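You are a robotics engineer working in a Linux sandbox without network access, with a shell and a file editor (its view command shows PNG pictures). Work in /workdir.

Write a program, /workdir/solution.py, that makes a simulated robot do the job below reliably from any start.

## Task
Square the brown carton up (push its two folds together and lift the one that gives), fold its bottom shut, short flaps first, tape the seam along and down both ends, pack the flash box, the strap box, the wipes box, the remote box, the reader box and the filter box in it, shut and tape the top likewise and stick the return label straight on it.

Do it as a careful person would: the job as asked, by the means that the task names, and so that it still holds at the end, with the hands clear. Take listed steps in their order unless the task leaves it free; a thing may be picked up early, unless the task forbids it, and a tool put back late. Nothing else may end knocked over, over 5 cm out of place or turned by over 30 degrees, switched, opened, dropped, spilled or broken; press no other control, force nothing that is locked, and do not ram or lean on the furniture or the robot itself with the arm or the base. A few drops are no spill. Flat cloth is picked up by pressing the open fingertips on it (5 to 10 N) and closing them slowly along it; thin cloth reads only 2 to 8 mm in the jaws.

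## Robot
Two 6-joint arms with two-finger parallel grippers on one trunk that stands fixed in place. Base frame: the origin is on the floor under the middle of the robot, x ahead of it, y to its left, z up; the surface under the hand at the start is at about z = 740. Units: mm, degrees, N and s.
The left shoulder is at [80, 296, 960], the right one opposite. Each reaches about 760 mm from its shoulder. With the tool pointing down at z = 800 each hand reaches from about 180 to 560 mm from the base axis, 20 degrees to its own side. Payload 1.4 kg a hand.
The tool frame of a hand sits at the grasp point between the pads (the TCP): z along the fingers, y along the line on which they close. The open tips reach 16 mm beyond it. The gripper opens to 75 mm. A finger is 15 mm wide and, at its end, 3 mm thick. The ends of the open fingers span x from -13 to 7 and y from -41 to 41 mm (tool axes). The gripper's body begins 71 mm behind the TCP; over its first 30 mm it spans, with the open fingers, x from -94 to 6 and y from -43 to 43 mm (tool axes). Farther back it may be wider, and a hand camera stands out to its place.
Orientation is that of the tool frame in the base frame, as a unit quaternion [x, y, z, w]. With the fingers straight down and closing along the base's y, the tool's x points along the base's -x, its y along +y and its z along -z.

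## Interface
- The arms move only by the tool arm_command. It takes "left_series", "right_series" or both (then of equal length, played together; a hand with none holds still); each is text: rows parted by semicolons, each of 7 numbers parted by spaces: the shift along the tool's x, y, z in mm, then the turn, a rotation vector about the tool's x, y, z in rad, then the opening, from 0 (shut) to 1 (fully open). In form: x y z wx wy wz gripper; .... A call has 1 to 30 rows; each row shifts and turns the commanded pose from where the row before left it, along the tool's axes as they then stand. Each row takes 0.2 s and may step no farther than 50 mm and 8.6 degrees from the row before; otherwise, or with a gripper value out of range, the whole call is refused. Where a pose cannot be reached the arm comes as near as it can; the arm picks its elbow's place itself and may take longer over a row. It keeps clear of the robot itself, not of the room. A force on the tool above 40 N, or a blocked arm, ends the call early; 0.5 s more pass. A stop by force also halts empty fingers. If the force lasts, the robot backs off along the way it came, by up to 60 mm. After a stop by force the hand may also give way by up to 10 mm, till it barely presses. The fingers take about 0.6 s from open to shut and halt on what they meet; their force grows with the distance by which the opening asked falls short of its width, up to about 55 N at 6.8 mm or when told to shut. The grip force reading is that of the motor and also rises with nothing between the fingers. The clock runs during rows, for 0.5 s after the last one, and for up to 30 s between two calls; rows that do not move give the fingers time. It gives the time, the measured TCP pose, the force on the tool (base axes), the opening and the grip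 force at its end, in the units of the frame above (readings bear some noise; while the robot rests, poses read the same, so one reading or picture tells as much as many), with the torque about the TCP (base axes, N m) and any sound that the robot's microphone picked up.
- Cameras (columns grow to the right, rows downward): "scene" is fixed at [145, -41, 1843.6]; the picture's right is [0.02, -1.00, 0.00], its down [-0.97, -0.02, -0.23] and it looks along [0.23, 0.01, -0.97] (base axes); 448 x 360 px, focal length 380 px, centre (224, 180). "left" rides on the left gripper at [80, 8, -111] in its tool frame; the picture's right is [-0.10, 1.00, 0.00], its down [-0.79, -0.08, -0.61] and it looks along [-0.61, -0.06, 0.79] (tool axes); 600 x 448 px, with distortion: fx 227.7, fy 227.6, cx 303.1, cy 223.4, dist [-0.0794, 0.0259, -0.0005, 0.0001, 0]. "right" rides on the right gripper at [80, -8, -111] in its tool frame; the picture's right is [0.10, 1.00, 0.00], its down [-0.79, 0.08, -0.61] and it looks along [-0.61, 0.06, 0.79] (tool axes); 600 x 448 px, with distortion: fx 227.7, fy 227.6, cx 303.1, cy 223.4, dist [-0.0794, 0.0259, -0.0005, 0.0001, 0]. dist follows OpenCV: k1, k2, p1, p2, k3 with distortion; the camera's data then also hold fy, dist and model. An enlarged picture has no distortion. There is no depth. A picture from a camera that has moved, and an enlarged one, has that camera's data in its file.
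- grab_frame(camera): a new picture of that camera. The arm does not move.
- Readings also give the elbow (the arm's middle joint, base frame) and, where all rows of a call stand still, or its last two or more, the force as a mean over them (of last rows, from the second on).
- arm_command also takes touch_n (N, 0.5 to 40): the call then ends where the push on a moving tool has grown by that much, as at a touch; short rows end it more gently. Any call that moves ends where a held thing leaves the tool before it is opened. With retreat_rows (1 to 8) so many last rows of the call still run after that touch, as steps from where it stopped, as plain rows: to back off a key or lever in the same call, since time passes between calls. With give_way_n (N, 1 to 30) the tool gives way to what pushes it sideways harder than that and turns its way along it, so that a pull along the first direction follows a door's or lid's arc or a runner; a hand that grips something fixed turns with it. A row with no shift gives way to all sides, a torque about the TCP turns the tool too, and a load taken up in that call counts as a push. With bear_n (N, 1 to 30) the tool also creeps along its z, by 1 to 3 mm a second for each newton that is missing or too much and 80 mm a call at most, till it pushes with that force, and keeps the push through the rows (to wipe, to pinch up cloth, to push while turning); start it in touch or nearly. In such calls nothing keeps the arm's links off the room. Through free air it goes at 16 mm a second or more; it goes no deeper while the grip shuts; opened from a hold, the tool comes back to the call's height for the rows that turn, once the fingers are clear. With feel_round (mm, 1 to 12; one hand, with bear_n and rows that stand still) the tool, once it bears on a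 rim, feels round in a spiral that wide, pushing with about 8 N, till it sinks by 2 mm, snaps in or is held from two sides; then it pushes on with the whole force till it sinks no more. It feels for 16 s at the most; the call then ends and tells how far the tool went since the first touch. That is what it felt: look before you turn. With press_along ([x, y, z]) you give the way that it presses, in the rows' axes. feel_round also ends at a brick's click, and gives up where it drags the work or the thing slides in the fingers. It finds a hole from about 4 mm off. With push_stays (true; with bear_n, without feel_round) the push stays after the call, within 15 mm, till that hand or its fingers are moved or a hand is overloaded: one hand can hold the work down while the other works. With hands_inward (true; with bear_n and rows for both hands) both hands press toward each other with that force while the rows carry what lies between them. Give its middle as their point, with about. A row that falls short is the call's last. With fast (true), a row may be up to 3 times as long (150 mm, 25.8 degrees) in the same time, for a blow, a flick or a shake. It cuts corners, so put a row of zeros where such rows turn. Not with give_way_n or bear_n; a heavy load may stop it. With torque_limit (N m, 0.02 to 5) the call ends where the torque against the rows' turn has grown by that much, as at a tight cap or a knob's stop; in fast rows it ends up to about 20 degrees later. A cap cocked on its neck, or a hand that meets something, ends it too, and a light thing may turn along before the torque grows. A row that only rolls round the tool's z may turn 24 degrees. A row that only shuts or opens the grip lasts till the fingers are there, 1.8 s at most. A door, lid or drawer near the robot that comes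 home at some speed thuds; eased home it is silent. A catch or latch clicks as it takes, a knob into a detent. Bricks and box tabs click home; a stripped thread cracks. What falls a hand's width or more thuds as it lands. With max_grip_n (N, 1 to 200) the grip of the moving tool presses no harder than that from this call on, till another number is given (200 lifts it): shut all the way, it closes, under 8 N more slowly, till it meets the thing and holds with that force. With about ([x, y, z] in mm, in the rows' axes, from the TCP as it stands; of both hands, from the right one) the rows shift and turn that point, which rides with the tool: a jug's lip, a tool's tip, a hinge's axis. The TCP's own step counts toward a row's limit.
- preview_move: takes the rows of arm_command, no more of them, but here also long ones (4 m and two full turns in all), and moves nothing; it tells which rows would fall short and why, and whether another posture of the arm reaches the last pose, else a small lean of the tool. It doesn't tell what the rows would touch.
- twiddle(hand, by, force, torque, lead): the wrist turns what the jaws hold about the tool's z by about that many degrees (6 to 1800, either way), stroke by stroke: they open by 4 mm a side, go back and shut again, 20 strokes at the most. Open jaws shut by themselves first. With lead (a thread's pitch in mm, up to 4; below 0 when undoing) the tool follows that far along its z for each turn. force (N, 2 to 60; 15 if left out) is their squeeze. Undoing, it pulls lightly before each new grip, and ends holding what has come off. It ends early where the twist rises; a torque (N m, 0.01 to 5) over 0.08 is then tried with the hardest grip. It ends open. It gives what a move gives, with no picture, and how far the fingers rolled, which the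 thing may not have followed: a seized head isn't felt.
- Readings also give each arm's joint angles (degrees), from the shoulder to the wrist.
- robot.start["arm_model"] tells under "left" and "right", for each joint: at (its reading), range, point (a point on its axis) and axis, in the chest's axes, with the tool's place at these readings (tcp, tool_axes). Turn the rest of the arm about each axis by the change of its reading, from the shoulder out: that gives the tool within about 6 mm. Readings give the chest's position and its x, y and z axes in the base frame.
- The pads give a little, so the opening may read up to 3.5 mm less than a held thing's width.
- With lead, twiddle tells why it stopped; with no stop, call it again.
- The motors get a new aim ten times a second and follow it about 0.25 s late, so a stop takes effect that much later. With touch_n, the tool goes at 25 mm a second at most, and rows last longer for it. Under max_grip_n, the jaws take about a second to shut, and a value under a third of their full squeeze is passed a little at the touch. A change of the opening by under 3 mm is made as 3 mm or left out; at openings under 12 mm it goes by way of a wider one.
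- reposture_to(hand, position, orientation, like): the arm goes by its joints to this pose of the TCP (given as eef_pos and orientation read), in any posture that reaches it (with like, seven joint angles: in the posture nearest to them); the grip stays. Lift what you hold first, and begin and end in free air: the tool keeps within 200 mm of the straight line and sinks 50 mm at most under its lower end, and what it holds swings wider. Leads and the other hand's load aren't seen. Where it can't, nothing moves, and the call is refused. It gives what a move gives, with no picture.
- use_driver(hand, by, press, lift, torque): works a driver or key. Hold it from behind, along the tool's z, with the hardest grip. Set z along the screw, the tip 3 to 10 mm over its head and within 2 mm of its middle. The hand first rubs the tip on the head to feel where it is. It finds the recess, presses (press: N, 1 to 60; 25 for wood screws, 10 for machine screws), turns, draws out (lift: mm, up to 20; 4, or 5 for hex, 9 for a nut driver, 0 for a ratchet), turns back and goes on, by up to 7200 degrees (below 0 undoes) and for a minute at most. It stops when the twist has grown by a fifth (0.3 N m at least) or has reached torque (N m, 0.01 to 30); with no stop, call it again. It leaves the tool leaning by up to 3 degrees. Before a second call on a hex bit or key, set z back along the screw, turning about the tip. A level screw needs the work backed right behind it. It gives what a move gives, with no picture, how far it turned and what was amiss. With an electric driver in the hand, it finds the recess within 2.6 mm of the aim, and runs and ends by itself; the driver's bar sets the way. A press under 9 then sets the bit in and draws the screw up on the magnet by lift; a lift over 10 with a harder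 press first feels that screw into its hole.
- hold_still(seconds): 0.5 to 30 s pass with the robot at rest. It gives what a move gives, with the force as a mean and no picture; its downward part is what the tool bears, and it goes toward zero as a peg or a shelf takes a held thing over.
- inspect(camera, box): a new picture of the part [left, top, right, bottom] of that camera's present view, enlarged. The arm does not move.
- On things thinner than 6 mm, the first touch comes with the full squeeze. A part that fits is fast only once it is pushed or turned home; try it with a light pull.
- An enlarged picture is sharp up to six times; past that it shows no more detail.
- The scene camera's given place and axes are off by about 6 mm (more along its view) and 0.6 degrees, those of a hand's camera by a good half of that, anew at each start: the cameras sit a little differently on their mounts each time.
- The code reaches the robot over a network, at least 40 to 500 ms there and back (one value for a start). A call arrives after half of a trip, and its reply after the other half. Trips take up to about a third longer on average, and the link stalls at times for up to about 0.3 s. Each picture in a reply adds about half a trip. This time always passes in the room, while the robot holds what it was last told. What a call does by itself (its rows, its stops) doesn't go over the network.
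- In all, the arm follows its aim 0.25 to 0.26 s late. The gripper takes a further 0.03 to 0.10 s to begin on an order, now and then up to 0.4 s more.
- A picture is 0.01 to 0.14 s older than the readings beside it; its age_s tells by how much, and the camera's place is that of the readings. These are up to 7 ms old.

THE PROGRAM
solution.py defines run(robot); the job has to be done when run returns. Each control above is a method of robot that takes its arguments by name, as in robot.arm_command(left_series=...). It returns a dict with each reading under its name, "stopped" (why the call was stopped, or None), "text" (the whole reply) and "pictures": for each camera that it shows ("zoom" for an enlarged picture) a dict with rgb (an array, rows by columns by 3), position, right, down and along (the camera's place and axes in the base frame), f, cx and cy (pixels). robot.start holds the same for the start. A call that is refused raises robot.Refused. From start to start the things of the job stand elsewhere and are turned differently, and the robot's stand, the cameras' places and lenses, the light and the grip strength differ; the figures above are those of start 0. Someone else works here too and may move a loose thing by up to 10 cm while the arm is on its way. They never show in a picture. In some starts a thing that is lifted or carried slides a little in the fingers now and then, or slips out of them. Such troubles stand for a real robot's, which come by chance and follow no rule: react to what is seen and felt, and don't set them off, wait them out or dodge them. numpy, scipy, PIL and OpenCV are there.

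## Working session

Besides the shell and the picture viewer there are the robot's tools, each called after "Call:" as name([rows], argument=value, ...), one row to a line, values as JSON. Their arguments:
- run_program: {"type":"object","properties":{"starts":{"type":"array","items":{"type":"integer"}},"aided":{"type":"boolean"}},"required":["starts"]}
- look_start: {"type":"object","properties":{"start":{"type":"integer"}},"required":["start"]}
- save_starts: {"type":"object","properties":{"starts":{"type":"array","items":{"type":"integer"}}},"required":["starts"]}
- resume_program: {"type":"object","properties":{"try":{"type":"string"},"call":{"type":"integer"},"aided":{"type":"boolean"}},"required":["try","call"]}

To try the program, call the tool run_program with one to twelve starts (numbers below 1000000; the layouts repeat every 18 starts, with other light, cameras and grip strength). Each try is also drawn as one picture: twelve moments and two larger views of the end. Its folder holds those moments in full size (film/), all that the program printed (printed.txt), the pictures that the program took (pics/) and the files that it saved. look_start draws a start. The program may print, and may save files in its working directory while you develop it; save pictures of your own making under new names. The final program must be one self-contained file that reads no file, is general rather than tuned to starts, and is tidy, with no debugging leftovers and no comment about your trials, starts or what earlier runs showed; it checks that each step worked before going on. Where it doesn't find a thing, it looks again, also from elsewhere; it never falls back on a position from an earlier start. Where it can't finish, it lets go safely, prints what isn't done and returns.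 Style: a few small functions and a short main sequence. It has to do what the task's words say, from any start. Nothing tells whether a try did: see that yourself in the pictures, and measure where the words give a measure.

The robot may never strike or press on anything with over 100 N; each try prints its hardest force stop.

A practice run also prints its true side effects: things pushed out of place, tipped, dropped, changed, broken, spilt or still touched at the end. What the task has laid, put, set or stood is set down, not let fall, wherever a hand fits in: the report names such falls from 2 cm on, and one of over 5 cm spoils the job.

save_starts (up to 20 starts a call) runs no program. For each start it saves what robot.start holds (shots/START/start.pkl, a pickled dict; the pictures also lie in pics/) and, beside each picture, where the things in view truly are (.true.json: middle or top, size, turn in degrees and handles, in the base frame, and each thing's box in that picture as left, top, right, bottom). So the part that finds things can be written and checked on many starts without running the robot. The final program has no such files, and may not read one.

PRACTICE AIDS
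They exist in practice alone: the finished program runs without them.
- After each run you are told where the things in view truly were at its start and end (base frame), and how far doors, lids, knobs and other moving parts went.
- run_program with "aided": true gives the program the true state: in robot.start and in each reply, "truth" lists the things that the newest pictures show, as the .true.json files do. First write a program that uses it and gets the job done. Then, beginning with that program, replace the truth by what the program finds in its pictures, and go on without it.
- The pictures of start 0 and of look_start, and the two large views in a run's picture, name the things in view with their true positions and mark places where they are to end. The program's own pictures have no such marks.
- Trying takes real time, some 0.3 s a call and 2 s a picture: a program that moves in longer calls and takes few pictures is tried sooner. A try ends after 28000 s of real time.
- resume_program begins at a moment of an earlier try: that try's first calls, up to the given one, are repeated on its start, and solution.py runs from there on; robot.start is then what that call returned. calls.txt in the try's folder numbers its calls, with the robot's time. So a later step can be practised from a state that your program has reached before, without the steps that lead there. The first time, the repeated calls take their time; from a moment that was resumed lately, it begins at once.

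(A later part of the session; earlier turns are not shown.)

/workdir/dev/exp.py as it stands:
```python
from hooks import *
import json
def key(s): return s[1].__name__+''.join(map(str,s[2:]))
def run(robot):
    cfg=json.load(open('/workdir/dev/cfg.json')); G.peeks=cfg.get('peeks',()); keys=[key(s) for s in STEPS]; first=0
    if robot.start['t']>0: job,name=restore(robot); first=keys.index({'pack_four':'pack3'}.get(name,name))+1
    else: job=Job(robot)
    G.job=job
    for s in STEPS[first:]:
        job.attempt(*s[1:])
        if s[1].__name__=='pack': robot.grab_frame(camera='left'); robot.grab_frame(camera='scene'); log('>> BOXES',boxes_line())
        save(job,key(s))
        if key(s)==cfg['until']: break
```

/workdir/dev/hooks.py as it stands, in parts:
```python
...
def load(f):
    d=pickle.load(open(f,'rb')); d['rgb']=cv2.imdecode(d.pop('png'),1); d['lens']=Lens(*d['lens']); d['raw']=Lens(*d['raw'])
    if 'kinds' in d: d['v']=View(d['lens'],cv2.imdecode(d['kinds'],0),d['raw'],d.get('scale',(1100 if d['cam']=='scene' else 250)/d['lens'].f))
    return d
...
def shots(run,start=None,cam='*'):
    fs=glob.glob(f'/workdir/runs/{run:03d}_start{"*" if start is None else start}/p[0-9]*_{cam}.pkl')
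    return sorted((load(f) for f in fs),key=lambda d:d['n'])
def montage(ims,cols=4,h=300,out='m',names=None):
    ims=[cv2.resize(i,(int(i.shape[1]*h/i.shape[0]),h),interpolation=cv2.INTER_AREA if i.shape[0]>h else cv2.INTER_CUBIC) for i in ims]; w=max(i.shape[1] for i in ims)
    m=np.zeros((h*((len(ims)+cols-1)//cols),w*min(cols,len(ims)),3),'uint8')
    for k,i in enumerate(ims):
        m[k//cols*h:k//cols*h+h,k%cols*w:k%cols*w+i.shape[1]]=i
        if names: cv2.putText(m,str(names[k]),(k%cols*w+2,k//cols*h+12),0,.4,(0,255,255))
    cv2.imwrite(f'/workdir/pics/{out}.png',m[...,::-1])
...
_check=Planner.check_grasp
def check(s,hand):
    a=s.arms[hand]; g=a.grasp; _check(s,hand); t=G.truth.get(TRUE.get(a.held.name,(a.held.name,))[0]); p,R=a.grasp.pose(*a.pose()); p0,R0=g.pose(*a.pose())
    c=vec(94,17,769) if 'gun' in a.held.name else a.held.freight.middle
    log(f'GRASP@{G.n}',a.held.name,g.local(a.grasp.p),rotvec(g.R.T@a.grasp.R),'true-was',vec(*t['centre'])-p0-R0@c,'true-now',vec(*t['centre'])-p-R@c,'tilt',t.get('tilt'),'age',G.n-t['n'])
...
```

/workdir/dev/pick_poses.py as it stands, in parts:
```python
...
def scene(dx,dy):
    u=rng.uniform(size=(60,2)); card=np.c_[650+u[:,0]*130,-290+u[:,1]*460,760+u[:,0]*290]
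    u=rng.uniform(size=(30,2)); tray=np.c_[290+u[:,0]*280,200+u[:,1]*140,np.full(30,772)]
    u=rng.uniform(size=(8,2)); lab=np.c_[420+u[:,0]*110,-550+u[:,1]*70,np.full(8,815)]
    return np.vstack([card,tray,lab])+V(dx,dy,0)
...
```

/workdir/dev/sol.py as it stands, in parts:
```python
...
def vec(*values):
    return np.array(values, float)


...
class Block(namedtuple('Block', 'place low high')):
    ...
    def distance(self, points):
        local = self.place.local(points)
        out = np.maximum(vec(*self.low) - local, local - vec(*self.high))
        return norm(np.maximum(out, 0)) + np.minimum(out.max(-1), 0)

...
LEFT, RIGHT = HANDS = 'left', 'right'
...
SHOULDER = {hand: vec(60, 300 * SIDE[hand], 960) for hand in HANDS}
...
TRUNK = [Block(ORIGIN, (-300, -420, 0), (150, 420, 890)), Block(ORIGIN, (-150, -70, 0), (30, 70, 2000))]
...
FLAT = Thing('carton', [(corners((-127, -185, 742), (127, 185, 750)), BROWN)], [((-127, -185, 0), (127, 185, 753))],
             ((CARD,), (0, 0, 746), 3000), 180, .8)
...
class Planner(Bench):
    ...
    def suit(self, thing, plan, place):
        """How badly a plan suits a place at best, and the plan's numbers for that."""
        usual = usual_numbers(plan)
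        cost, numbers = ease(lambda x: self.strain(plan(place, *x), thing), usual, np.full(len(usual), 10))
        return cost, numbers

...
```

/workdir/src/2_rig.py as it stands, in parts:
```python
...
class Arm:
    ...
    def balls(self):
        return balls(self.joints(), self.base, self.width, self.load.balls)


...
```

Call:
run_program(starts=[0,1,2,9], aided=true)

```text
start 0: the program ran to its end; ended at 1354 s after 727 calls; force stops 0; side effects: rt label is still touched; picture: runs/108_start0/film.png
truly, at the start (base frame, mm): brown carton middle [400.0, 5.0, 742.0], turned -90.0 degrees; flash box middle [530.0, 314.0, 764.0], turned -90.0 degrees; brown carton inside top [355.0, 5.0, 818.0], turned -90.0 degrees; strap box middle [530.0, 224.0, 760.0], turned -90.0 degrees; wipes box middle [325.0, 314.0, 758.0], turned -90.0 degrees; remote box middle [317.0, 224.0, 757.0], turned -90.0 degrees; reader box middle [420.0, 224.0, 755.0], turned -90.0 degrees; filter box middle [425.0, 314.0, 754.0], turned -90.0 degrees; return label middle [474.0, -510.0, 815.0], turned -90.0 degrees; brown carton front bottom flap middle [311.0, 5.0, 742.0], turned to 0.0 degrees (shut 90.0, open 0.0); brown carton left bottom flap middle [315.0, 40.0, 748.0], turned to 0.0 degrees (shut 90.0, open 0.0); brown carton back bottom flap middle [311.0, -145.0, 751.0], turned to 0.0 degrees (shut 90.0, open 0.0); brown carton left wall middle [400.0, 40.0, 748.0], turned to 2.0 degrees (shut 90.0, open 0.0); brown carton back wall middle [400.0, -145.0, 751.0], turned to 178.0 degrees (shut 90.0, open 0.0); loan tray middle [425.0, 270.0, 746.0], turned -90.0 degrees; brown carton front top flap middle [489.0, 5.0, 742.0], turned to 0.0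 degrees (shut 90.0, open 0.0)
truly, at the end (base frame, mm): brown carton middle [381.0, 56.0, 792.0], turned 21.0 degrees; flash box middle [368.0, -71.0, 767.0], turned 110.0 degrees; return label middle [421.0, -42.0, 938.0], turned -69.0 degrees; brown carton front top flap middle [395.0, 20.0, 843.0], turned to 90.3 degrees (shut 90.0, open 0.0); brown carton back top flap middle [424.0, -51.0, 843.0], turned to 90.2 degrees (shut 90.0, open 0.0); brown carton left top flap middle [340.0, -42.0, 839.0], turned to 90.0 degrees (shut 90.0, open 0.0); brown carton right top flap middle [478.0, 10.0, 839.0], turned to 90.3 degrees (shut 90.0, open 0.0); brown carton back wall middle [438.0, -87.0, 792.0], turned to 90.8 degrees (shut 90.0, open 0.0); brown carton left wall middle [305.0, -56.0, 792.0], turned to 89.2 degrees (shut 90.0, open 0.0); brown carton right wall middle [514.0, 24.0, 792.0], turned to 89.2 degrees (shut 90.0, open 0.0); loan tray middle [425.0, 270.0, 746.0], turned -90.0 degrees; red tape gun middle [419.0, -359.0, 769.0], turned 10.0 degrees; carton leaflet middle [730.0, -70.0, 873.0], turned -90.0 degrees
truly, parts that move: brown carton front bottom flap turns from 90 (shut) to 0 (open) degrees: 0 at the start, -0.9 to 90.3 on the way, 90 at the end; brown carton left bottom flap turns from 90 (shut) to 0 (open) degrees: 0 at the start, 0 to 146.7 on the way, 89.7 at the end; brown carton back bottom flap turns from 90 (shut) to 0 (open) degrees: 0 at the start, -0.4 to 90.3 on the way, 90 at the end; brown carton left wall turns from 90 (shut) to 0 (open) degrees: 2 at the start, 2 to 109.8 on the way, 89.2 at the end; brown carton back wall turns from 90 (shut) to 0 (open) degrees: 178 at the start, 45 to 178 on the way, 90.8 at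 the end; brown carton front top flap turns from 90 (shut) to 0 (open) degrees: 0 at the start, -0.9 to 90.3 on the way, 90.3 at the end; brown carton left top flap turns from 90 (shut) to 0 (open) degrees: 0 at the start, -0.3 to 109.1 on the way, 90 at the end; brown carton back top flap turns from 90 (shut) to 0 (open) degrees: 0 at the start, -1.9 to 90.7 on the way, 90.2 at the end

start 1: the program ran to its end; ended at 421 s after 291 calls; force stops 1, the hardest at 40 N; side effects: none; picture: runs/108_start1/film.png
truly, at the start (base frame, mm): brown carton middle [300.0, 104.0, 742.0], turned -57.0 degrees; flash box middle [505.0, 409.0, 764.0], turned -94.0 degrees; brown carton inside top [263.0, 79.0, 818.0], turned -57.0 degrees; strap box middle [498.0, 320.0, 760.0], turned -94.0 degrees; wipes box middle [301.0, 425.0, 758.0], turned -94.0 degrees; remote box middle [286.0, 336.0, 757.0], turned -94.0 degrees; reader box middle [388.0, 328.0, 755.0], turned -94.0 degrees; filter box middle [400.0, 417.0, 754.0], turned -94.0 degrees; return label middle [478.0, -452.0, 815.0], turned -93.0 degrees; brown carton back bottom flap middle [308.0, -71.0, 751.0], turned to 0.0 degrees (shut 90.0, open 0.0); brown carton front bottom flap middle [226.0, 55.0, 742.0], turned to 0.0 degrees (shut 90.0, open 0.0); brown carton back wall middle [382.0, -22.0, 751.0], turned to 178.0 degrees (shut 90.0, open 0.0); loan tray middle [397.0, 374.0, 746.0], turned -94.0 degrees; brown carton left bottom flap middle [210.0, 87.0, 748.0], turned to 0.0 degrees (shut 90.0, open 0.0); brown carton left wall middle [281.0, 133.0, 748.0], turned to 2.0 degrees (shut 90.0, open 0.0); brown carton left top flap middle [352.0, 179.0, 748.0], turned to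 0.0 degrees (shut 90.0, open 0.0)
truly, at the end (base frame, mm): brown carton middle [364.0, 99.0, 742.0], turned -81.0 degrees; flash box middle [505.0, 409.0, 764.0], turned -94.0 degrees; brown carton inside top [320.0, 92.0, 819.0], turned -81.0 degrees; strap box middle [498.0, 320.0, 760.0], turned -94.0 degrees; wipes box middle [301.0, 425.0, 758.0], turned -94.0 degrees; remote box middle [286.0, 336.0, 757.0], turned -94.0 degrees; reader box middle [388.0, 328.0, 755.0], turned -94.0 degrees; filter box middle [400.0, 417.0, 754.0], turned -94.0 degrees; return label middle [478.0, -452.0, 815.0], turned -93.0 degrees; red tape gun middle [266.0, -366.0, 769.0], turned 70.0 degrees; loan tray middle [397.0, 374.0, 746.0], turned -94.0 degrees; label feeder middle [504.0, -453.0, 777.0], turned -93.0 degrees; brown carton left bottom flap middle [272.0, 135.0, 788.0], turned to 2.0 degrees (shut 90.0, open 0.0); brown carton left wall middle [356.0, 149.0, 789.0], turned to 36.0 degrees (shut 90.0, open 0.0)
truly, parts that move: brown carton back bottom flap turns from 90 (shut) to 0 (open) degrees: 0 at the start, 0 to 0.1 on the way, 0.1 at the end; brown carton front bottom flap turns from 90 (shut) to 0 (open) degrees: 0 at the start, -0.9 to 0 on the way, -0.1 at the end; brown carton back wall turns from 90 (shut) to 0 (open) degrees: 178 at the start, 88.9 to 178 on the way, 144 at the end; brown carton left bottom flap turns from 90 (shut) to 0 (open) degrees: 0 at the start, 0 to 16 on the way, 2 at the end; brown carton left wall turns from 90 (shut) to 0 (open) degrees: 2 at the start, 2 to 91.1 on the way, 36 at the end; brown carton left top flap turns from 90 (shut) to 0 (open) degrees: 0 at the start, 0 to 7.1 on the way, 1.2 at the end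; brown carton back top flap turns from 90 (shut) to 0 (open) degrees: 0 at the start, -1.1 to 0 on the way, -0.8 at the end; brown carton front top flap turns from 90 (shut) to 0 (open) degrees: 0 at the start, 0 to 0.3 on the way, 0.3 at the end

start 2: the program ran to its end; ended at 452 s after 268 calls; force stops 0; side effects: none; picture: runs/108_start2/film.png
truly, at the start (base frame, mm): brown carton middle [422.0, 66.0, 742.0], turned -112.0 degrees; flash box middle [509.0, 360.0, 764.0], turned -89.0 degrees; brown carton inside top [381.0, 83.0, 818.0], turned -112.0 degrees; strap box middle [511.0, 270.0, 760.0], turned -89.0 degrees; wipes box middle [304.0, 357.0, 758.0], turned -89.0 degrees; remote box middle [298.0, 266.0, 757.0], turned -89.0 degrees; reader box middle [401.0, 268.0, 755.0], turned -89.0 degrees; filter box middle [404.0, 358.0, 754.0], turned -89.0 degrees; return label middle [491.0, -486.0, 815.0], turned -99.0 degrees; brown carton back bottom flap middle [283.0, -39.0, 751.0], turned to 0.0 degrees (shut 90.0, open 0.0); brown carton back wall middle [365.0, -73.0, 751.0], turned to 178.0 degrees (shut 90.0, open 0.0); brown carton front bottom flap middle [340.0, 100.0, 742.0], turned to 0.0 degrees (shut 90.0, open 0.0); brown carton left bottom flap middle [357.0, 131.0, 748.0], turned to 0.0 degrees (shut 90.0, open 0.0); loan tray middle [405.0, 314.0, 746.0], turned -89.0 degrees; brown carton left wall middle [435.0, 98.0, 748.0], turned to 2.0 degrees (shut 90.0, open 0.0); brown carton back top flap middle [447.0, -106.0, 751.0], turned to 0.0 degrees (shut 90.0, open 0.0)
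truly, at the end (base frame, mm): brown carton middle [422.0, 66.0, 742.0], turned -112.0 degrees; flash box middle [509.0, 360.0, 764.0], turned -89.0 degrees; brown carton inside top [381.0, 83.0, 818.0], turned -112.0 degrees; strap box middle [511.0, 270.0, 760.0], turned -89.0 degrees; wipes box middle [304.0, 357.0, 758.0], turned -89.0 degrees; remote box middle [298.0, 266.0, 757.0], turned -89.0 degrees; reader box middle [401.0, 268.0, 755.0], turned -89.0 degrees; filter box middle [404.0, 358.0, 754.0], turned -89.0 degrees; return label middle [491.0, -486.0, 815.0], turned -99.0 degrees; red tape gun middle [278.0, -414.0, 769.0], turned -81.0 degrees; loan tray middle [405.0, 314.0, 746.0], turned -89.0 degrees; label feeder middle [517.0, -490.0, 777.0], turned -99.0 degrees
truly, parts that move: brown carton back bottom flap turns from 90 (shut) to 0 (open) degrees: 0 at the start, 0 to 0 on the way, 0 at the end; brown carton back wall turns from 90 (shut) to 0 (open) degrees: 178 at the start, 178 to 178 on the way, 178 at the end; brown carton front bottom flap turns from 90 (shut) to 0 (open) degrees: 0 at the start, 0 to 0 on the way, 0 at the end; brown carton left bottom flap turns from 90 (shut) to 0 (open) degrees: 0 at the start, 0 to 0 on the way, 0 at the end; brown carton left wall turns from 90 (shut) to 0 (open) degrees: 2 at the start, 2 to 2 on the way, 2 at the end; brown carton back top flap turns from 90 (shut) to 0 (open) degrees: 0 at the start, 0 to 0 on the way, 0 at the end; brown carton front top flap turns from 90 (shut) to 0 (open) degrees: 0 at the start, 0 to 0 on the way, 0 at the end; brown carton left top flap turns from 90 (shut) to 0 (open) degrees: 0 at the start, 0 to 0 on the way, 0 at the end

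start 9: the program ran to its end; ended at 698 s after 344 calls; force stops 0; side effects: none; picture: runs/108_start9/film.png
truly, at the start (base frame, mm): brown carton middle [542.0, 69.0, 742.0], turned -105.0 degrees; flash box middle [675.0, 360.0, 764.0], turned -88.0 degrees; brown carton inside top [499.0, 81.0, 818.0], turned -105.0 degrees; strap box middle [678.0, 270.0, 760.0], turned -88.0 degrees; wipes box middle [470.0, 352.0, 758.0], turned -88.0 degrees; remote box middle [465.0, 262.0, 757.0], turned -88.0 degrees; reader box middle [568.0, 266.0, 755.0], turned -88.0 degrees; filter box middle [570.0, 356.0, 754.0], turned -88.0 degrees; return label middle [607.0, -470.0, 815.0], turned -84.0 degrees; brown carton back bottom flap middle [418.0, -53.0, 751.0], turned to 0.0 degrees (shut 90.0, open 0.0); brown carton right bottom flap middle [412.0, -87.0, 744.0], turned to -0.0 degrees (shut 90.0, open 0.0); brown carton back wall middle [503.0, -76.0, 751.0], turned to 178.0 degrees (shut 90.0, open 0.0); brown carton front bottom flap middle [457.0, 92.0, 742.0], turned to 0.0 degrees (shut 90.0, open 0.0); brown carton left bottom flap middle [469.0, 125.0, 748.0], turned to 0.0 degrees (shut 90.0, open 0.0); brown carton back top flap middle [589.0, -99.0, 751.0], turned to 0.0 degrees (shut 90.0, open 0.0); brown carton left wall middle [551.0, 103.0, 748.0], turned to 2.0 degrees (shut 90.0, open 0.0)
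truly, at the end (base frame, mm): brown carton middle [21.0, -636.0, 2.0], turned -62.0 degrees; flash box middle [675.0, 360.0, 764.0], turned -88.0 degrees; brown carton inside top [-19.0, -657.0, 78.0], turned -62.0 degrees; strap box middle [678.0, 270.0, 760.0], turned -88.0 degrees; wipes box middle [470.0, 353.0, 758.0], turned -88.0 degrees; remote box middle [465.0, 263.0, 757.0], turned -88.0 degrees; reader box middle [568.0, 266.0, 755.0], turned -88.0 degrees; filter box middle [570.0, 356.0, 754.0], turned -88.0 degrees; return label middle [607.0, -470.0, 815.0], turned -84.0 degrees; red tape gun middle [366.0, -515.0, 769.0], turned 71.0 degrees
truly, parts that move: brown carton back bottom flap turns from 90 (shut) to 0 (open) degrees: 0 at the start, -32.1 to 1 on the way, -21.7 at the end; brown carton right bottom flap turns from 90 (shut) to 0 (open) degrees: -0 at the start, -1.5 to 0.1 on the way, -1.3 at the end; brown carton back wall turns from 90 (shut) to 0 (open) degrees: 178 at the start, 45 to 178 on the way, 178 at the end; brown carton front bottom flap turns from 90 (shut) to 0 (open) degrees: 0 at the start, 0 to 0.5 on the way, 0.3 at the end; brown carton left bottom flap turns from 90 (shut) to 0 (open) degrees: 0 at the start, 0 to 1.3 on the way, 0 at the end; brown carton back top flap turns from 90 (shut) to 0 (open) degrees: 0 at the start, 0 to 0.1 on the way, 0.1 at the end; brown carton left wall turns from 90 (shut) to 0 (open) degrees: 2 at the start, 2 to 99.1 on the way, 2 at the end; brown carton left top flap turns from 90 (shut) to 0 (open) degrees: 0 at the start, 0 to 0 on the way, 0 at the end
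```

```bash
cd /workdir; tools/sm 108
```

```text
== 108_start0 last: take_label call 724 t=1344.9 cpu 76 wall 1603 | 0.96 rej 7
 after turn_between: MOVED@487 reader box [518. 234. 0.] [425.1 228.8 -0.2]
 after return_gun: MOVED@723 label feeder [454. -509. 0.] [478.5 -511. 0.2]
 after take_label: EXC stick_label:1653 < attempt:1713 TypeError: check() takes 2 positional arguments but 3 were given
== 108_start1 last: turn_gun call 143 t=204.8 cpu 25 wall 204 | 1.00 rej 9
 after turn_gun: FAIL do:1400 < square:1558 a hand was stopped
 after turn_gun: FAIL do:1400 < square:1558 a hand was stopped
 after turn_gun: #233 t=337.3 square l p[316.9 209. 744.5] e[0. 0. 0.] F[-0.9 -0.2 -0.1] w0.0 stopped in row 3 (left hand): the force on the tool passed its limit a 
 after turn_gun: #233 t=337.3 square r p[387.7 -134.4 766.2] e[-0. -0. 0.] F[-0.4 -0.6 0.2] w35.0 stopped in row 3 (left hand): the force on the tool passed its limit a 
 after turn_gun: FAIL do:1400 < square:1558 a hand was stopped
 after turn_gun: FAIL approach:1438 < square:1555 the carton cannot be reached
 after turn_gun: EXC approach:1438 < square:1555 < attempt:1713 sol.Failed: the carton cannot be reached
== 108_start2 last: turn_gun call 196 t=334.3 cpu 38 wall 324 | 0.92 rej 21
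 after turn_gun: #205 t=351.3 square/approach l p[451.1 193.1 764.9] e[-0. -0. -0.] F[0.1 -1. 0.4] w0.0 stopped in row 8 (right hand): the force on the tool changed by as muc 
 after turn_gun: #205 t=351.3 square/approach r p[316.2 -159.5 784.9] e[0. 0. 0.] F[-0.4 0.6 -0.3] w35.1 stopped in row 8 (right hand): the force on the tool changed by as muc 
 after turn_gun: #220 t=369.0 square/approach l p[452.3 190.3 763.9] e[1.4 -0.8 23.9] F[0.6 -0.8 -0.8] w0.0 {'right hand out of reach, approached as far as the arm can': "row 7 (row 7: the a
 after turn_gun: FAIL do:1400 < square:1558 a hand was stopped
 after turn_gun: #253 t=423.0 square/approach l p[460.1 185.1 800.6] e[8.1 -5.5 60.6] F[-1.1 0.9 0.9] w0.0 {'right hand out of reach, approached as far as the arm can': "row 7 (row 7: the ar
 after turn_gun: FAIL do:1400 < approach:1436 < square:1555 a hand was stopped
 after turn_gun: FAIL travel:425 < hover:1416 < approach:1429 < square:1555 the left arm was stopped on its way
 after turn_gun: FAIL travel:425 < hover:1416 < approach:1429 < square:1555 the left arm was stopped on its way
== 108_start9 last: turn_gun call 143 t=224.8 cpu 24 wall 214 | 0.95 rej 29
 after turn_gun: FAIL find:975 < expect:1514 < square:1563 the carton is not to be seen
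 after turn_gun: FAIL find:975 < approach:1424 < square:1555 the carton is not to be seen
 after turn_gun: FAIL find:975 < approach:1424 < square:1555 the carton is not to be seen
 after turn_gun: FAIL find:975 < approach:1424 < square:1555 the carton is not to be seen
 after turn_gun: EXC find:975 < approach:1424 < square:1555 < attempt:1713 sol.Failed: the carton is not to be seen
```

```bash
cd /workdir; sed -i 's/^def check(s,hand):/def check(s,hand,*near):/; s/_check(s,hand); t=G.truth.get(TRUE.get(a.held.name,(a.held.name,))\[0\])/_check(s,hand,*near); t=G.truth.get({"label":"return label"}.get(a.held.name) or TRUE.get(a.held.name,(a.held.name,))[0])/' dev/hooks.py; for s in 0 1 9; do echo "--- $s"; Q=1 V='travel|^\?' W=170 tools/ll $s '=== turn_gun' 26 | sed 's/square\/approach/ap/; s/t=[0-9.]* //'; done
```

```text
--- 0
=== turn_gun call 144 cpu 25 wall 216
@145 ap/find carton [402.6 -69.4 0.5] off[2.6 0.6 0.5]
@151 ap/find carton [401.6 -69.4 0.5] off[1.6 0.6 0.5]
#152 ap l p[373.6 123.1 830.9] e[1.6 -0.3 0.9] F[0.6 0 1.1] w0.0 q[-10 21 125 14 38 -24] 
#152 ap r p[375.9 -269.4 830.5] e[0.4 0.2 0.5] F[-0.3 0.4 -0.7] w35.0 q[-19 15 133 15 -50 5] 
#153 ap l p[372.3 122.4 741.2] e[0.3 0.1 1.2] F[0.7 1 5.3] w0.0 q[-10 37 127 -5 38 -24] 
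#153 ap r p[376.2 -271.3 741.8] e[0.7 -1.7 1.8] F[-0.3 -1.2 4.3] w34.7 q[-19 33 136 -6 -50 5] 
#158 square/steer r p[376.5 -269.7 747.6] e[1 -0.1 -1.1] F[0.7 -0.7 -1.2] w35.0 q[-19 31 136 -5 -50 5] 
#159 square/steer r p[376.2 -270.3 748] e[0.7 -0.6 -1.8] F[-0.3 0.5 -0.6] w35.0 q[-19 31 136 -5 -50 5] 
#160 square/steer r p[375.2 -261.4 750.3] e[-0.2 0.2 0.5] F[0.5 -0.1 -0.8] w35.0 q[-18 30 137 -6 -50 7] 
#161 square/steer r p[376.6 -261.9 750] e[1.2 -0.2 1.7] F[0.2 -0.2 0.7] w35.0 q[-18 31 137 -7 -50 7] 
#162 square/steer r p[376.2 -261.8 749.5] e[0.8 -0.1 2.5] F[0.1 0.5 0.3] w35.0 q[-18 31 137 -7 -50 7] 
#163 square/steer r p[376.6 -257.9 748.5] e[1.2 -1.2 1.5] F[-0.4 -0.6 1] w35.0 q[-17 31 137 -9 -49 8] 
#164 square/steer r p[375.7 -251.8 746.7] e[0.4 -1.2 -0.3] F[0.4 -0.2 0.8] w35.0 q[-16 31 138 -11 -48 10] 
#165 square/steer r p[376.6 -252.4 748] e[1.2 -1.8 -1] F[0 0.9 1.2] w35.0 q[-16 30 138 -11 -49 10] 
#166 square l p[370.1 113.3 742.2] e[-2 -3.1 2.2] F[1 6.9 6.1] w0.0 q[-11 38 128 -6 39 -26] 
#166 square r p[380.9 -203.2 859.7] e[5.9 6.5 10.1] F[1.8 -5.6 2] w35.0 q[-7 7 138 4 -48 21] 
#167 square l p[370.3 114.1 741.3] e[-1.8 -2.2 1.3] F[0.1 0.7 4.6] w0.0 q[-11 38 128 -6 38 -26] 
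#167 square r p[375.5 -82.3 889.2] e[1.6 -2.1 -2.4] F[0.7 0.2 9.5] w34.3 q[22 2 131 5 -21 43] 
#168 square l p[369.8 52.4 776.4] e[-2.8 -11 6.4] F[1 0 -0.9] w0.0 q[-20 33 126 -7 36 -36] 
#168 square r p[367.9 -136.9 884.3] e[-6.5 0.7 -6.9] F[2 2.1 8.9] w34.3 q[12 -1 134 11 -28 35] 
#169 square l p[369.8 230.6 924.1] e[-1.4 0.2 -5.9] F[-1.4 -0.9 -1.9] w0.0 q[9 13 109 54 42 0] 
#170 square r p[371.5 -65.7 850.6] e[-2.1 -10 2.9] F[-4.5 -5.3 12.5] w35.0 q[32 10 124 12 -4 44] 
#172 square r p[374.6 -164.3 944.8] e[-0 -0.7 -3.7] F[-0.6 0.4 -0.7] w35.0 q[4 -6 126 25 -35 30] 
@172 square carton [401.4 -54.4 0.5] 
@176 square/expect/find carton [400.4 -73.4 0] in[352 -73 818] -90.0
--- 1
=== turn_gun call 143 cpu 25 wall 204
@144 ap/find carton [332.5 39 33] off[-7.3 -2.4 1]
@150 ap/find carton [333.5 38.5 32] off[-6.3 -2.9 0]
#151 ap l p[223 197.5 829.4] e[-1.1 -0.2 -0.6] F[-1.3 1.2 0.7] w0.0 q[-6 10 135 46 20 -30] 
#151 ap r p[431.8 -134.1 826.2] e[-0.5 1.5 -3.8] F[1.6 0.1 -0.7] w35.0 q[9 40 90 43 -45 -11] 
#152 ap l p[225.6 197.9 740.8] e[0.9 1 0.8] F[-0.4 0.3 4.7] w0.0 q[-6 28 139 23 20 -30] 
#152 ap r p[432.9 -135.4 739.5] e[0.6 0.2 -0.5] F[1.1 -1 3.4] w34.7 q[9 50 93 29 -45 -11] 
#157 square/steer r p[430.4 -135.8 741.3] e[-2 -0.2 -5.7] F[-0.2 0.5 -0.4] w35.0 q[9 50 93 30 -45 -12] 
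#158 square/steer r p[431.7 -135.6 747.8] e[-0.7 0 -5] F[-0.5 -0.2 0.3] w35.0 q[9 49 93 31 -45 -12] 
#159 square/steer r p[428.3 -130.6 748.9] e[0.2 -1.8 -3.9] F[1.2 0.3 -0.6] w35.0 q[9 49 95 29 -45 -10] 
#160 square/steer r p[427.7 -129.9 748.6] e[-0.4 -1.1 -2.4] F[0.1 0.5 -0.8] w35.0 q[9 49 95 29 -45 -10] 
#161 square/steer r p[428.5 -129.8 748.9] e[0.4 -0.9 -0.6] F[0.7 0 0.2] w35.0 q[9 48 95 29 -45 -10] 
#162 square/steer r p[429.3 -129.6 748.1] e[1.2 -0.8 0.5] F[-0.2 0.9 0.3] w35.0 q[9 49 95 29 -45 -10] 
#163 square/steer r p[426.6 -124 746.4] e[1.2 0.6 -0.1] F[0.3 0.4 -0.7] w35.0 q[10 48 96 27 -45 -9] 
#164 square/steer r p[423.6 -119.6 744.9] e[1.4 -0.2 -1.6] F[2.6 -0.6 -0.4] w35.0 q[11 48 96 26 -45 -8] 
#165 square/steer r p[423.7 -119.7 744.9] e[1.4 -0.2 -3.8] F[0.7 -0.3 0.1] w35.0 q[11 48 96 26 -45 -8] 
#166 square/steer r p[424.1 -120.3 747.6] e[1.9 -0.8 -3.3] F[1.1 0.3 -1.2] w35.0 q[11 48 97 26 -45 -8] 
#167 square l p[227.9 196.3 740.7] e[0.1 4.6 0.7] F[-2.9 7.5 7.3] w0.0 q[-7 28 138 24 19 -31] 
#167 square r p[397 -76.9 855.2] e[-3.6 7.8 5.7] F[1.2 -5.4 1.9] w35.3 q[17 32 99 35 -46 0] 
#168 square l p[227.3 197.3 740.8] e[-0.5 5.6 0.8] F[-3.1 3.1 7] w0.0 q[-7 28 138 23 19 -31] 
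#168 square r p[384.6 -40.3 876.8] e[52.6 -65.4 -14.9] F[3.8 -15.4 19.1] w35.8 q[34 20 102 30 -12 17] 
FAIL do:1400 < square:1558 a hand was stopped
>> lbf=6 ltf=5 lw=64 in[267 82 819] -56.0
#170 recover l p[224.5 201 743.1] e[-2.8 3.7 2.4] F[-1.7 4.2 3.7] w10.1 q[-6 28 138 25 18 -32] 
#171 recover l p[230.3 210.6 873.2] e[-2 5.2 -0.7] F[0.1 0.4 -0.3] w9.8 q[-5 5 128 59 17 -30] 
#172 recover r p[360.1 28.7 909] e[7.8 1.3 5] F[-0.3 -1.6 0.5] w44.8 q[37 20 102 26 -23 20] 
--- 9
=== turn_gun call 143 cpu 24 wall 214
@144 ap/find carton [514.4 -6.3 -15.2] off[-8.2 -2.8 -0.2]
@150 ap/find carton [514.4 -7.3 -15.2] off[-8.2 -3.8 -0.2]
#151 ap l p[528.6 191.6 830] e[0.1 2.6 -0] F[-2 -0.3 -0.1] w0.0 q[-2 45 79 37 32 1] 
#151 ap r p[424.1 -192.4 830.8] e[-1.1 -2.2 0.8] F[-0.7 0.4 0.3] w35.1 q[0 11 142 -22 -32 37] 
#152 ap l p[529.1 189.6 742.3] e[0.9 1.7 2.3] F[-0.3 -0.3 4.7] w0.0 q[-2 54 83 23 32 1] 
#152 ap r p[423.4 -189.4 740.4] e[-1.8 0.8 0.4] F[-2.7 -1.7 6.6] w34.8 q[0 34 144 -46 -33 38] 
#157 square/steer r p[423.4 -190.3 744.4] e[-1.7 -0 -3.4] F[0.3 0 0.7] w35.1 q[0 33 144 -45 -33 38] 
#158 square/steer r p[424.7 -189.1 749.4] e[-0.4 1.2 -1.8] F[0.5 0.1 0.3] w35.1 q[0 32 144 -44 -33 38] 
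#159 square/steer r p[424.1 -188.4 748.8] e[-1 1.8 -0.8] F[-0.3 0.6 -0.2] w35.1 q[1 32 144 -44 -33 38] 
#160 square/steer r p[424.5 -188.4 749.1] e[-0.7 1.9 0.5] F[0.3 -0.8 1.1] w35.1 q[1 32 144 -44 -33 38] 
#161 square/steer r p[424.8 -180.8 745.9] e[-2.4 1.7 -1.3] F[-0.3 -0.5 1] w35.1 q[2 32 144 -45 -32 39] 
#162 square/steer r p[424.9 -181.1 746.8] e[-2.3 1.4 -2.2] F[-0.5 -0.1 -0.5] w35.1 q[2 32 144 -45 -32 39] 
#163 square/steer r p[425.4 -176.8 746.6] e[-3.1 0.9 -2.5] F[-0.3 -0.3 -0.5] w35.1 q[3 32 143 -45 -31 39] 
#164 square/steer r p[425.2 -176.1 747] e[-3.3 1.5 -3.3] F[0.5 -0.4 -0.9] w35.1 q[3 32 143 -45 -31 39] 
#165 square/steer r p[426.2 -172.7 747.1] e[-4 -0.8 -3.2] F[0.5 0.2 -1.3] w35.1 q[4 32 143 -45 -30 40] 
#166 square l p[525.9 182.4 742.6] e[-0.8 0.2 2.6] F[-1.1 7 7.1] w0.0 q[-2 54 84 22 33 0] 
#166 square r p[445.3 -120.7 859.6] e[4.4 11.7 10] F[0.8 -3.2 1] w35.1 q[12 12 135 -23 -27 46] 
#167 square l p[526.6 184.7 742.5] e[-0 2.6 2.5] F[-1.4 2.2 5.8] w0.0 q[-2 54 84 23 32 0] 
#167 square r p[461.7 -9.8 880.6] e[-13.2 -2.4 -11] F[-1.9 -0.4 12.2] w34.3 q[30 22 106 4 -8 54] 
#168 square l p[506.8 124.5 767.7] e[-5.9 -6.6 -2.3] F[1.6 1.6 -0.2] w0.0 q[-9 49 88 20 31 -8] 
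#168 square r p[450.7 -65.7 879.4] e[-9.1 -2.8 -11.8] F[-2.4 -1.3 10.5] w34.6 q[24 15 116 2 -10 50] 
#169 square l p[557.8 291.3 929.3] e[1.2 -0.8 -0.7] F[-3 -1.3 -0.5] w0.0 q[10 58 31 79 35 15] 
#170 square r p[466.6 12.3 838.4] e[-14.8 -3.8 -9.3] F[-4 -2.8 5] w35.1 q[36 36 88 20 3 53] 
#172 square r p[451 -87.8 940] e[-2 0.2 -8.5] F[-1.6 1.1 0] w35.1 q[20 7 115 8 -16 49] 
@172 square carton [518.3 7.2 -15.2] 
```

View /workdir/runs/108_start9/film.png

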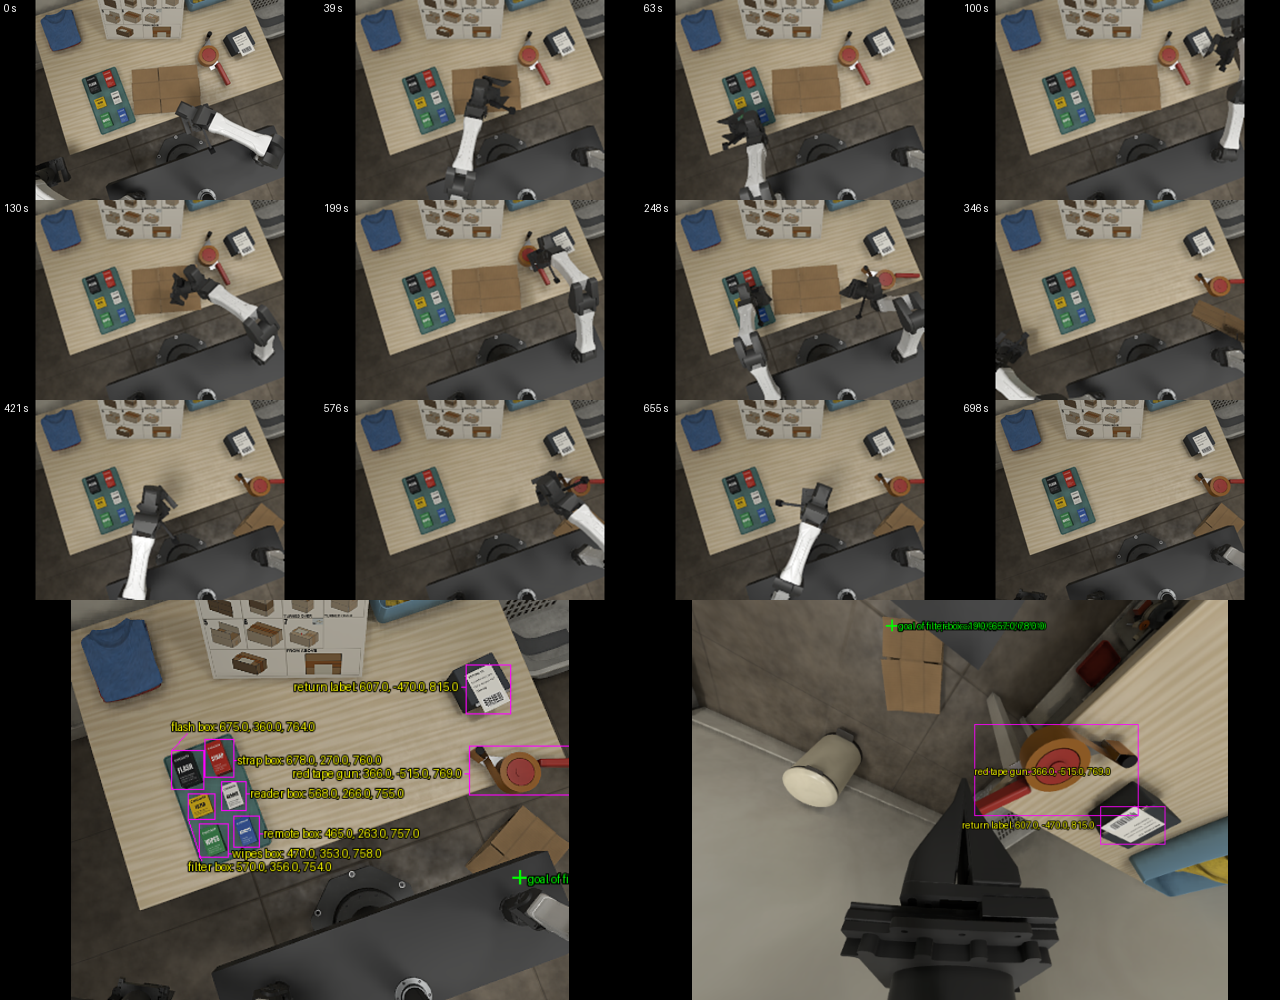

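```bash
cd /workdir; Q=1 V='xxx' W=200 tools/ll 9 '^@172' 6;  ls runs/108_start9/film runs/108_start1/film | xargs; ls runs/108_start1/pics | sed -n '95,110p' | xargs; Q=1 V='xxx' W=330 tools/ll 2 '=== turn_gun' 22 | sed 's/square\/approach/ap/; s/t=[0-9.]* //' | grep -v steer
```

```text
@172 square carton [518.3 7.2 -15.2] 
#173 t=291.5 withdraw/rest/travel l p[170.5 492.3 974.4] e[2.1 0.9 1] F[0.5 1.4 -0.2] w0.0 q[60 -8 109 71 0 -1] 
#174 t=295.2 withdraw/rest/travel r p[199.5 -486.7 970.4] e[23.1 7.8 3] F[1.8 0.6 1.9] w8.6 q[-60 -9 111 66 -9 -1] 
?176 square/expect/find carton rejected [174.3 31.2 -21.2] ['0.24/-0.03']
?177 expect/find/seek carton rejected [186.3 45.2 59] ['0.78/-0.04']
#178 t=300.4 seek/rest/travel l p[4.7 515.3 973.1] e[3.7 1.8 -0.3] F[-0.4 0.1 0.3] w0.0 q[104 -8 110 71 0 -2] 
runs/108_start1/film: 00_0s.png 01_32s.png 02_49s.png 03_80s.png 04_109s.png 05_135s.png 06_176s.png 07_210s.png 08_258s.png 09_315s.png 10_356s.png 11_421s.png runs/108_start9/film: 00_0s.png 01_39s.png 02_63s.png 03_100s.png 04_130s.png 05_199s.png 06_248s.png 07_346s.png 08_421s.png 09_576s.png 10_655s.png 11_698s.png
109_zoom.json 109_zoom.png 113_zoom.json 113_zoom.png 114_zoom.json 114_zoom.png 118_zoom.json 118_zoom.png 119_zoom.json 119_zoom.png 125_zoom.json 125_zoom.png 126_zoom.json 126_zoom.png 127_zoom.json 127_zoom.png
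=== turn_gun call 196 cpu 38 wall 324
@197 ap/find carton [398.7 3.8 -21.5] off[4.8 7.3 0.5]
#198 approach/hover/travel l p[447.6 193.8 831] e[-1.4 2.4 1] F[-2.1 0.2 0.8] w0.0 q[-2 34 96 40 36 10] 
#199 approach/hover/travel r p[303.2 -174 829.1] e[-1.7 0.3 -0.9] F[-0.7 -0.4 1.4] w35.1 q[8 -6 154 0 -22 44] 
@203 ap/find carton [400.2 4.3 -21.5] off[6.3 7.8 0.5]
#204 ap l p[450.5 193.7 831.4] e[-0 1.8 1.4] F[-1.2 0.6 -0.7] w0.0 q[-2 35 96 40 36 10] 
#204 ap r p[302.5 -173.5 828.5] e[-4 0.3 -1.5] F[-0.5 -0.1 -1.5] w35.1 q[8 -6 154 1 -22 44] 
#205 ap l p[451.1 193.1 764.9] e[-0 -0 -0] F[0.1 -1 0.4] w0.0 q[-2 43 99 29 36 10] stopped in row 8 (right hand): the force on the tool changed by as muc 
#205 ap r p[316.2 -159.5 784.9] e[0 0 0] F[-0.4 0.6 -0.3] w35.1 q[7 13 158 -22 -25 45] stopped in row 8 (right hand): the force on the tool changed by as muc 
#206 ap l p[448.3 193.2 827.7] e[-2.2 1.3 -2.3] F[0.1 -0.8 -0.8] w0.0 q[-2 35 96 40 36 10] 
#206 ap r p[305.9 -172.2 827.1] e[-0.6 1.6 -2.9] F[0.6 0.8 -1.2] w35.1 q[6 -4 154 -1 -25 44] 
@210 ap/find carton [400.7 4.3 -22] off[6.8 7.8 0]
#211 approach/hover/travel l p[450.6 194 829.1] e[-0.6 2 -0.9] F[1.2 0 -0.7] w0.0 q[-2 35 96 40 35 10] 
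#213 approach/hover/travel r p[304.9 -171.7 828.1] e[0.9 0.7 -1.9] F[0.1 -0.2 0] w35.1 q[6 -4 154 -1 -26 44] 
@218 ap/find carton [400.7 4.3 -22] off[6.8 7.8 0]
#219 ap l p[450.2 191.9 828.7] e[-1 -0.1 -1.3] F[0.2 0.5 0.1] w0.0 q[-2 35 96 40 35 10] 
#219 ap r p[303.9 -172.2 829.4] e[-0.1 0.2 -0.6] F[0.1 0 -0.4] w35.1 q[7 -5 154 0 -24 44] 
#220 ap l p[452.3 190.3 763.9] e[1.4 -0.8 23.9] F[0.6 -0.8 -0.8] w0.0 q[-2 43 100 28 35 10] {'right hand out of reach, approached as far as the arm can': "row 7 (row 7: the arm would meet the robot's body; short by 10.0 mm and 0.0 degrees)"} 
#220 ap r p[317 -163.7 785.6] e[0 -0 -0] F[-0.2 0.2 0.1] w35.1 q[7 11 158 -21 -24 44] 
```

```bash
cd /workdir/dev; ls ../runs/108_start1/pics/*scene.png | xargs -n1 basename | xargs; cat > t.py <<'E'
from hooks import *
job=pickle.load(open('../runs/108_start2/s_turn_gun.pk','rb'))['job']; a=job.right
for q in([7,11,158,-21,-24,44],[7,13,158,-22,-25,45]):
    m,r=balls(vec(*q),SHOULDER[RIGHT],35); g=TRUNK[0].distance(m)-r; print(g.round(),m[g.argmin()])
for st in (0,1,2,9):
    job=pickle.load(open(f'../runs/108_start{st}/s_turn_gun.pk','rb'))['job']; print(st,job.suit(FLAT,squaring,job.places['carton']))
fs=sorted(glob.glob('../runs/108_start1/pics/*scene.png'))[1:4]
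ims=[cv2.imread(f)[60:300,80:380,::-1] for f in fs]+[d['rgb'] for d in shots(108,9) if 172<d['n']<178]
montage(ims,3,400)
E
python3 t.py
```

```text
000_scene.png 196_scene.png 235_scene.png 266_scene.png 324_scene.png
[153. 274. 233. 163.  89. 144.  94. 120. 106. 159. 145. 112.  13.  51.  80. 162. 155. 143. 174. 149. 140. 125. 156.] [ 182.6 -184.3  876.8]
[152. 272. 230. 159.  86. 142.  92. 119. 104. 158. 143. 111.  12.  50.  79. 159. 153. 141. 172. 145. 137. 122. 153.] [ 181.5 -182.9  875. ]
0 (np.float64(0.0383688632491755), [np.float64(-27.67210844325046), np.float64(41.28723152447569), np.float64(9.682718250307554), np.float64(46.0), np.float64(26.0)])
1 (np.float64(13.08826775610115), [np.float64(-7.476878612833168), np.float64(9.062941039127757), np.float64(-20.3194255886537), np.float64(43.75229306946117), np.float64(21.402629513923422)])
2 (np.float64(2.2982842915828945), [np.float64(-20.42733378459358), np.float64(32.86975173078638), np.float64(19.48004308133543), np.float64(40.030402287350775), np.float64(13.669661903085396)])
9 (np.float64(2.9066229515287123), [np.float64(-43.18400291768991), np.float64(29.74170696626502), np.float64(22.085140254711696), np.float64(46.0), np.float64(26.0)])
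```

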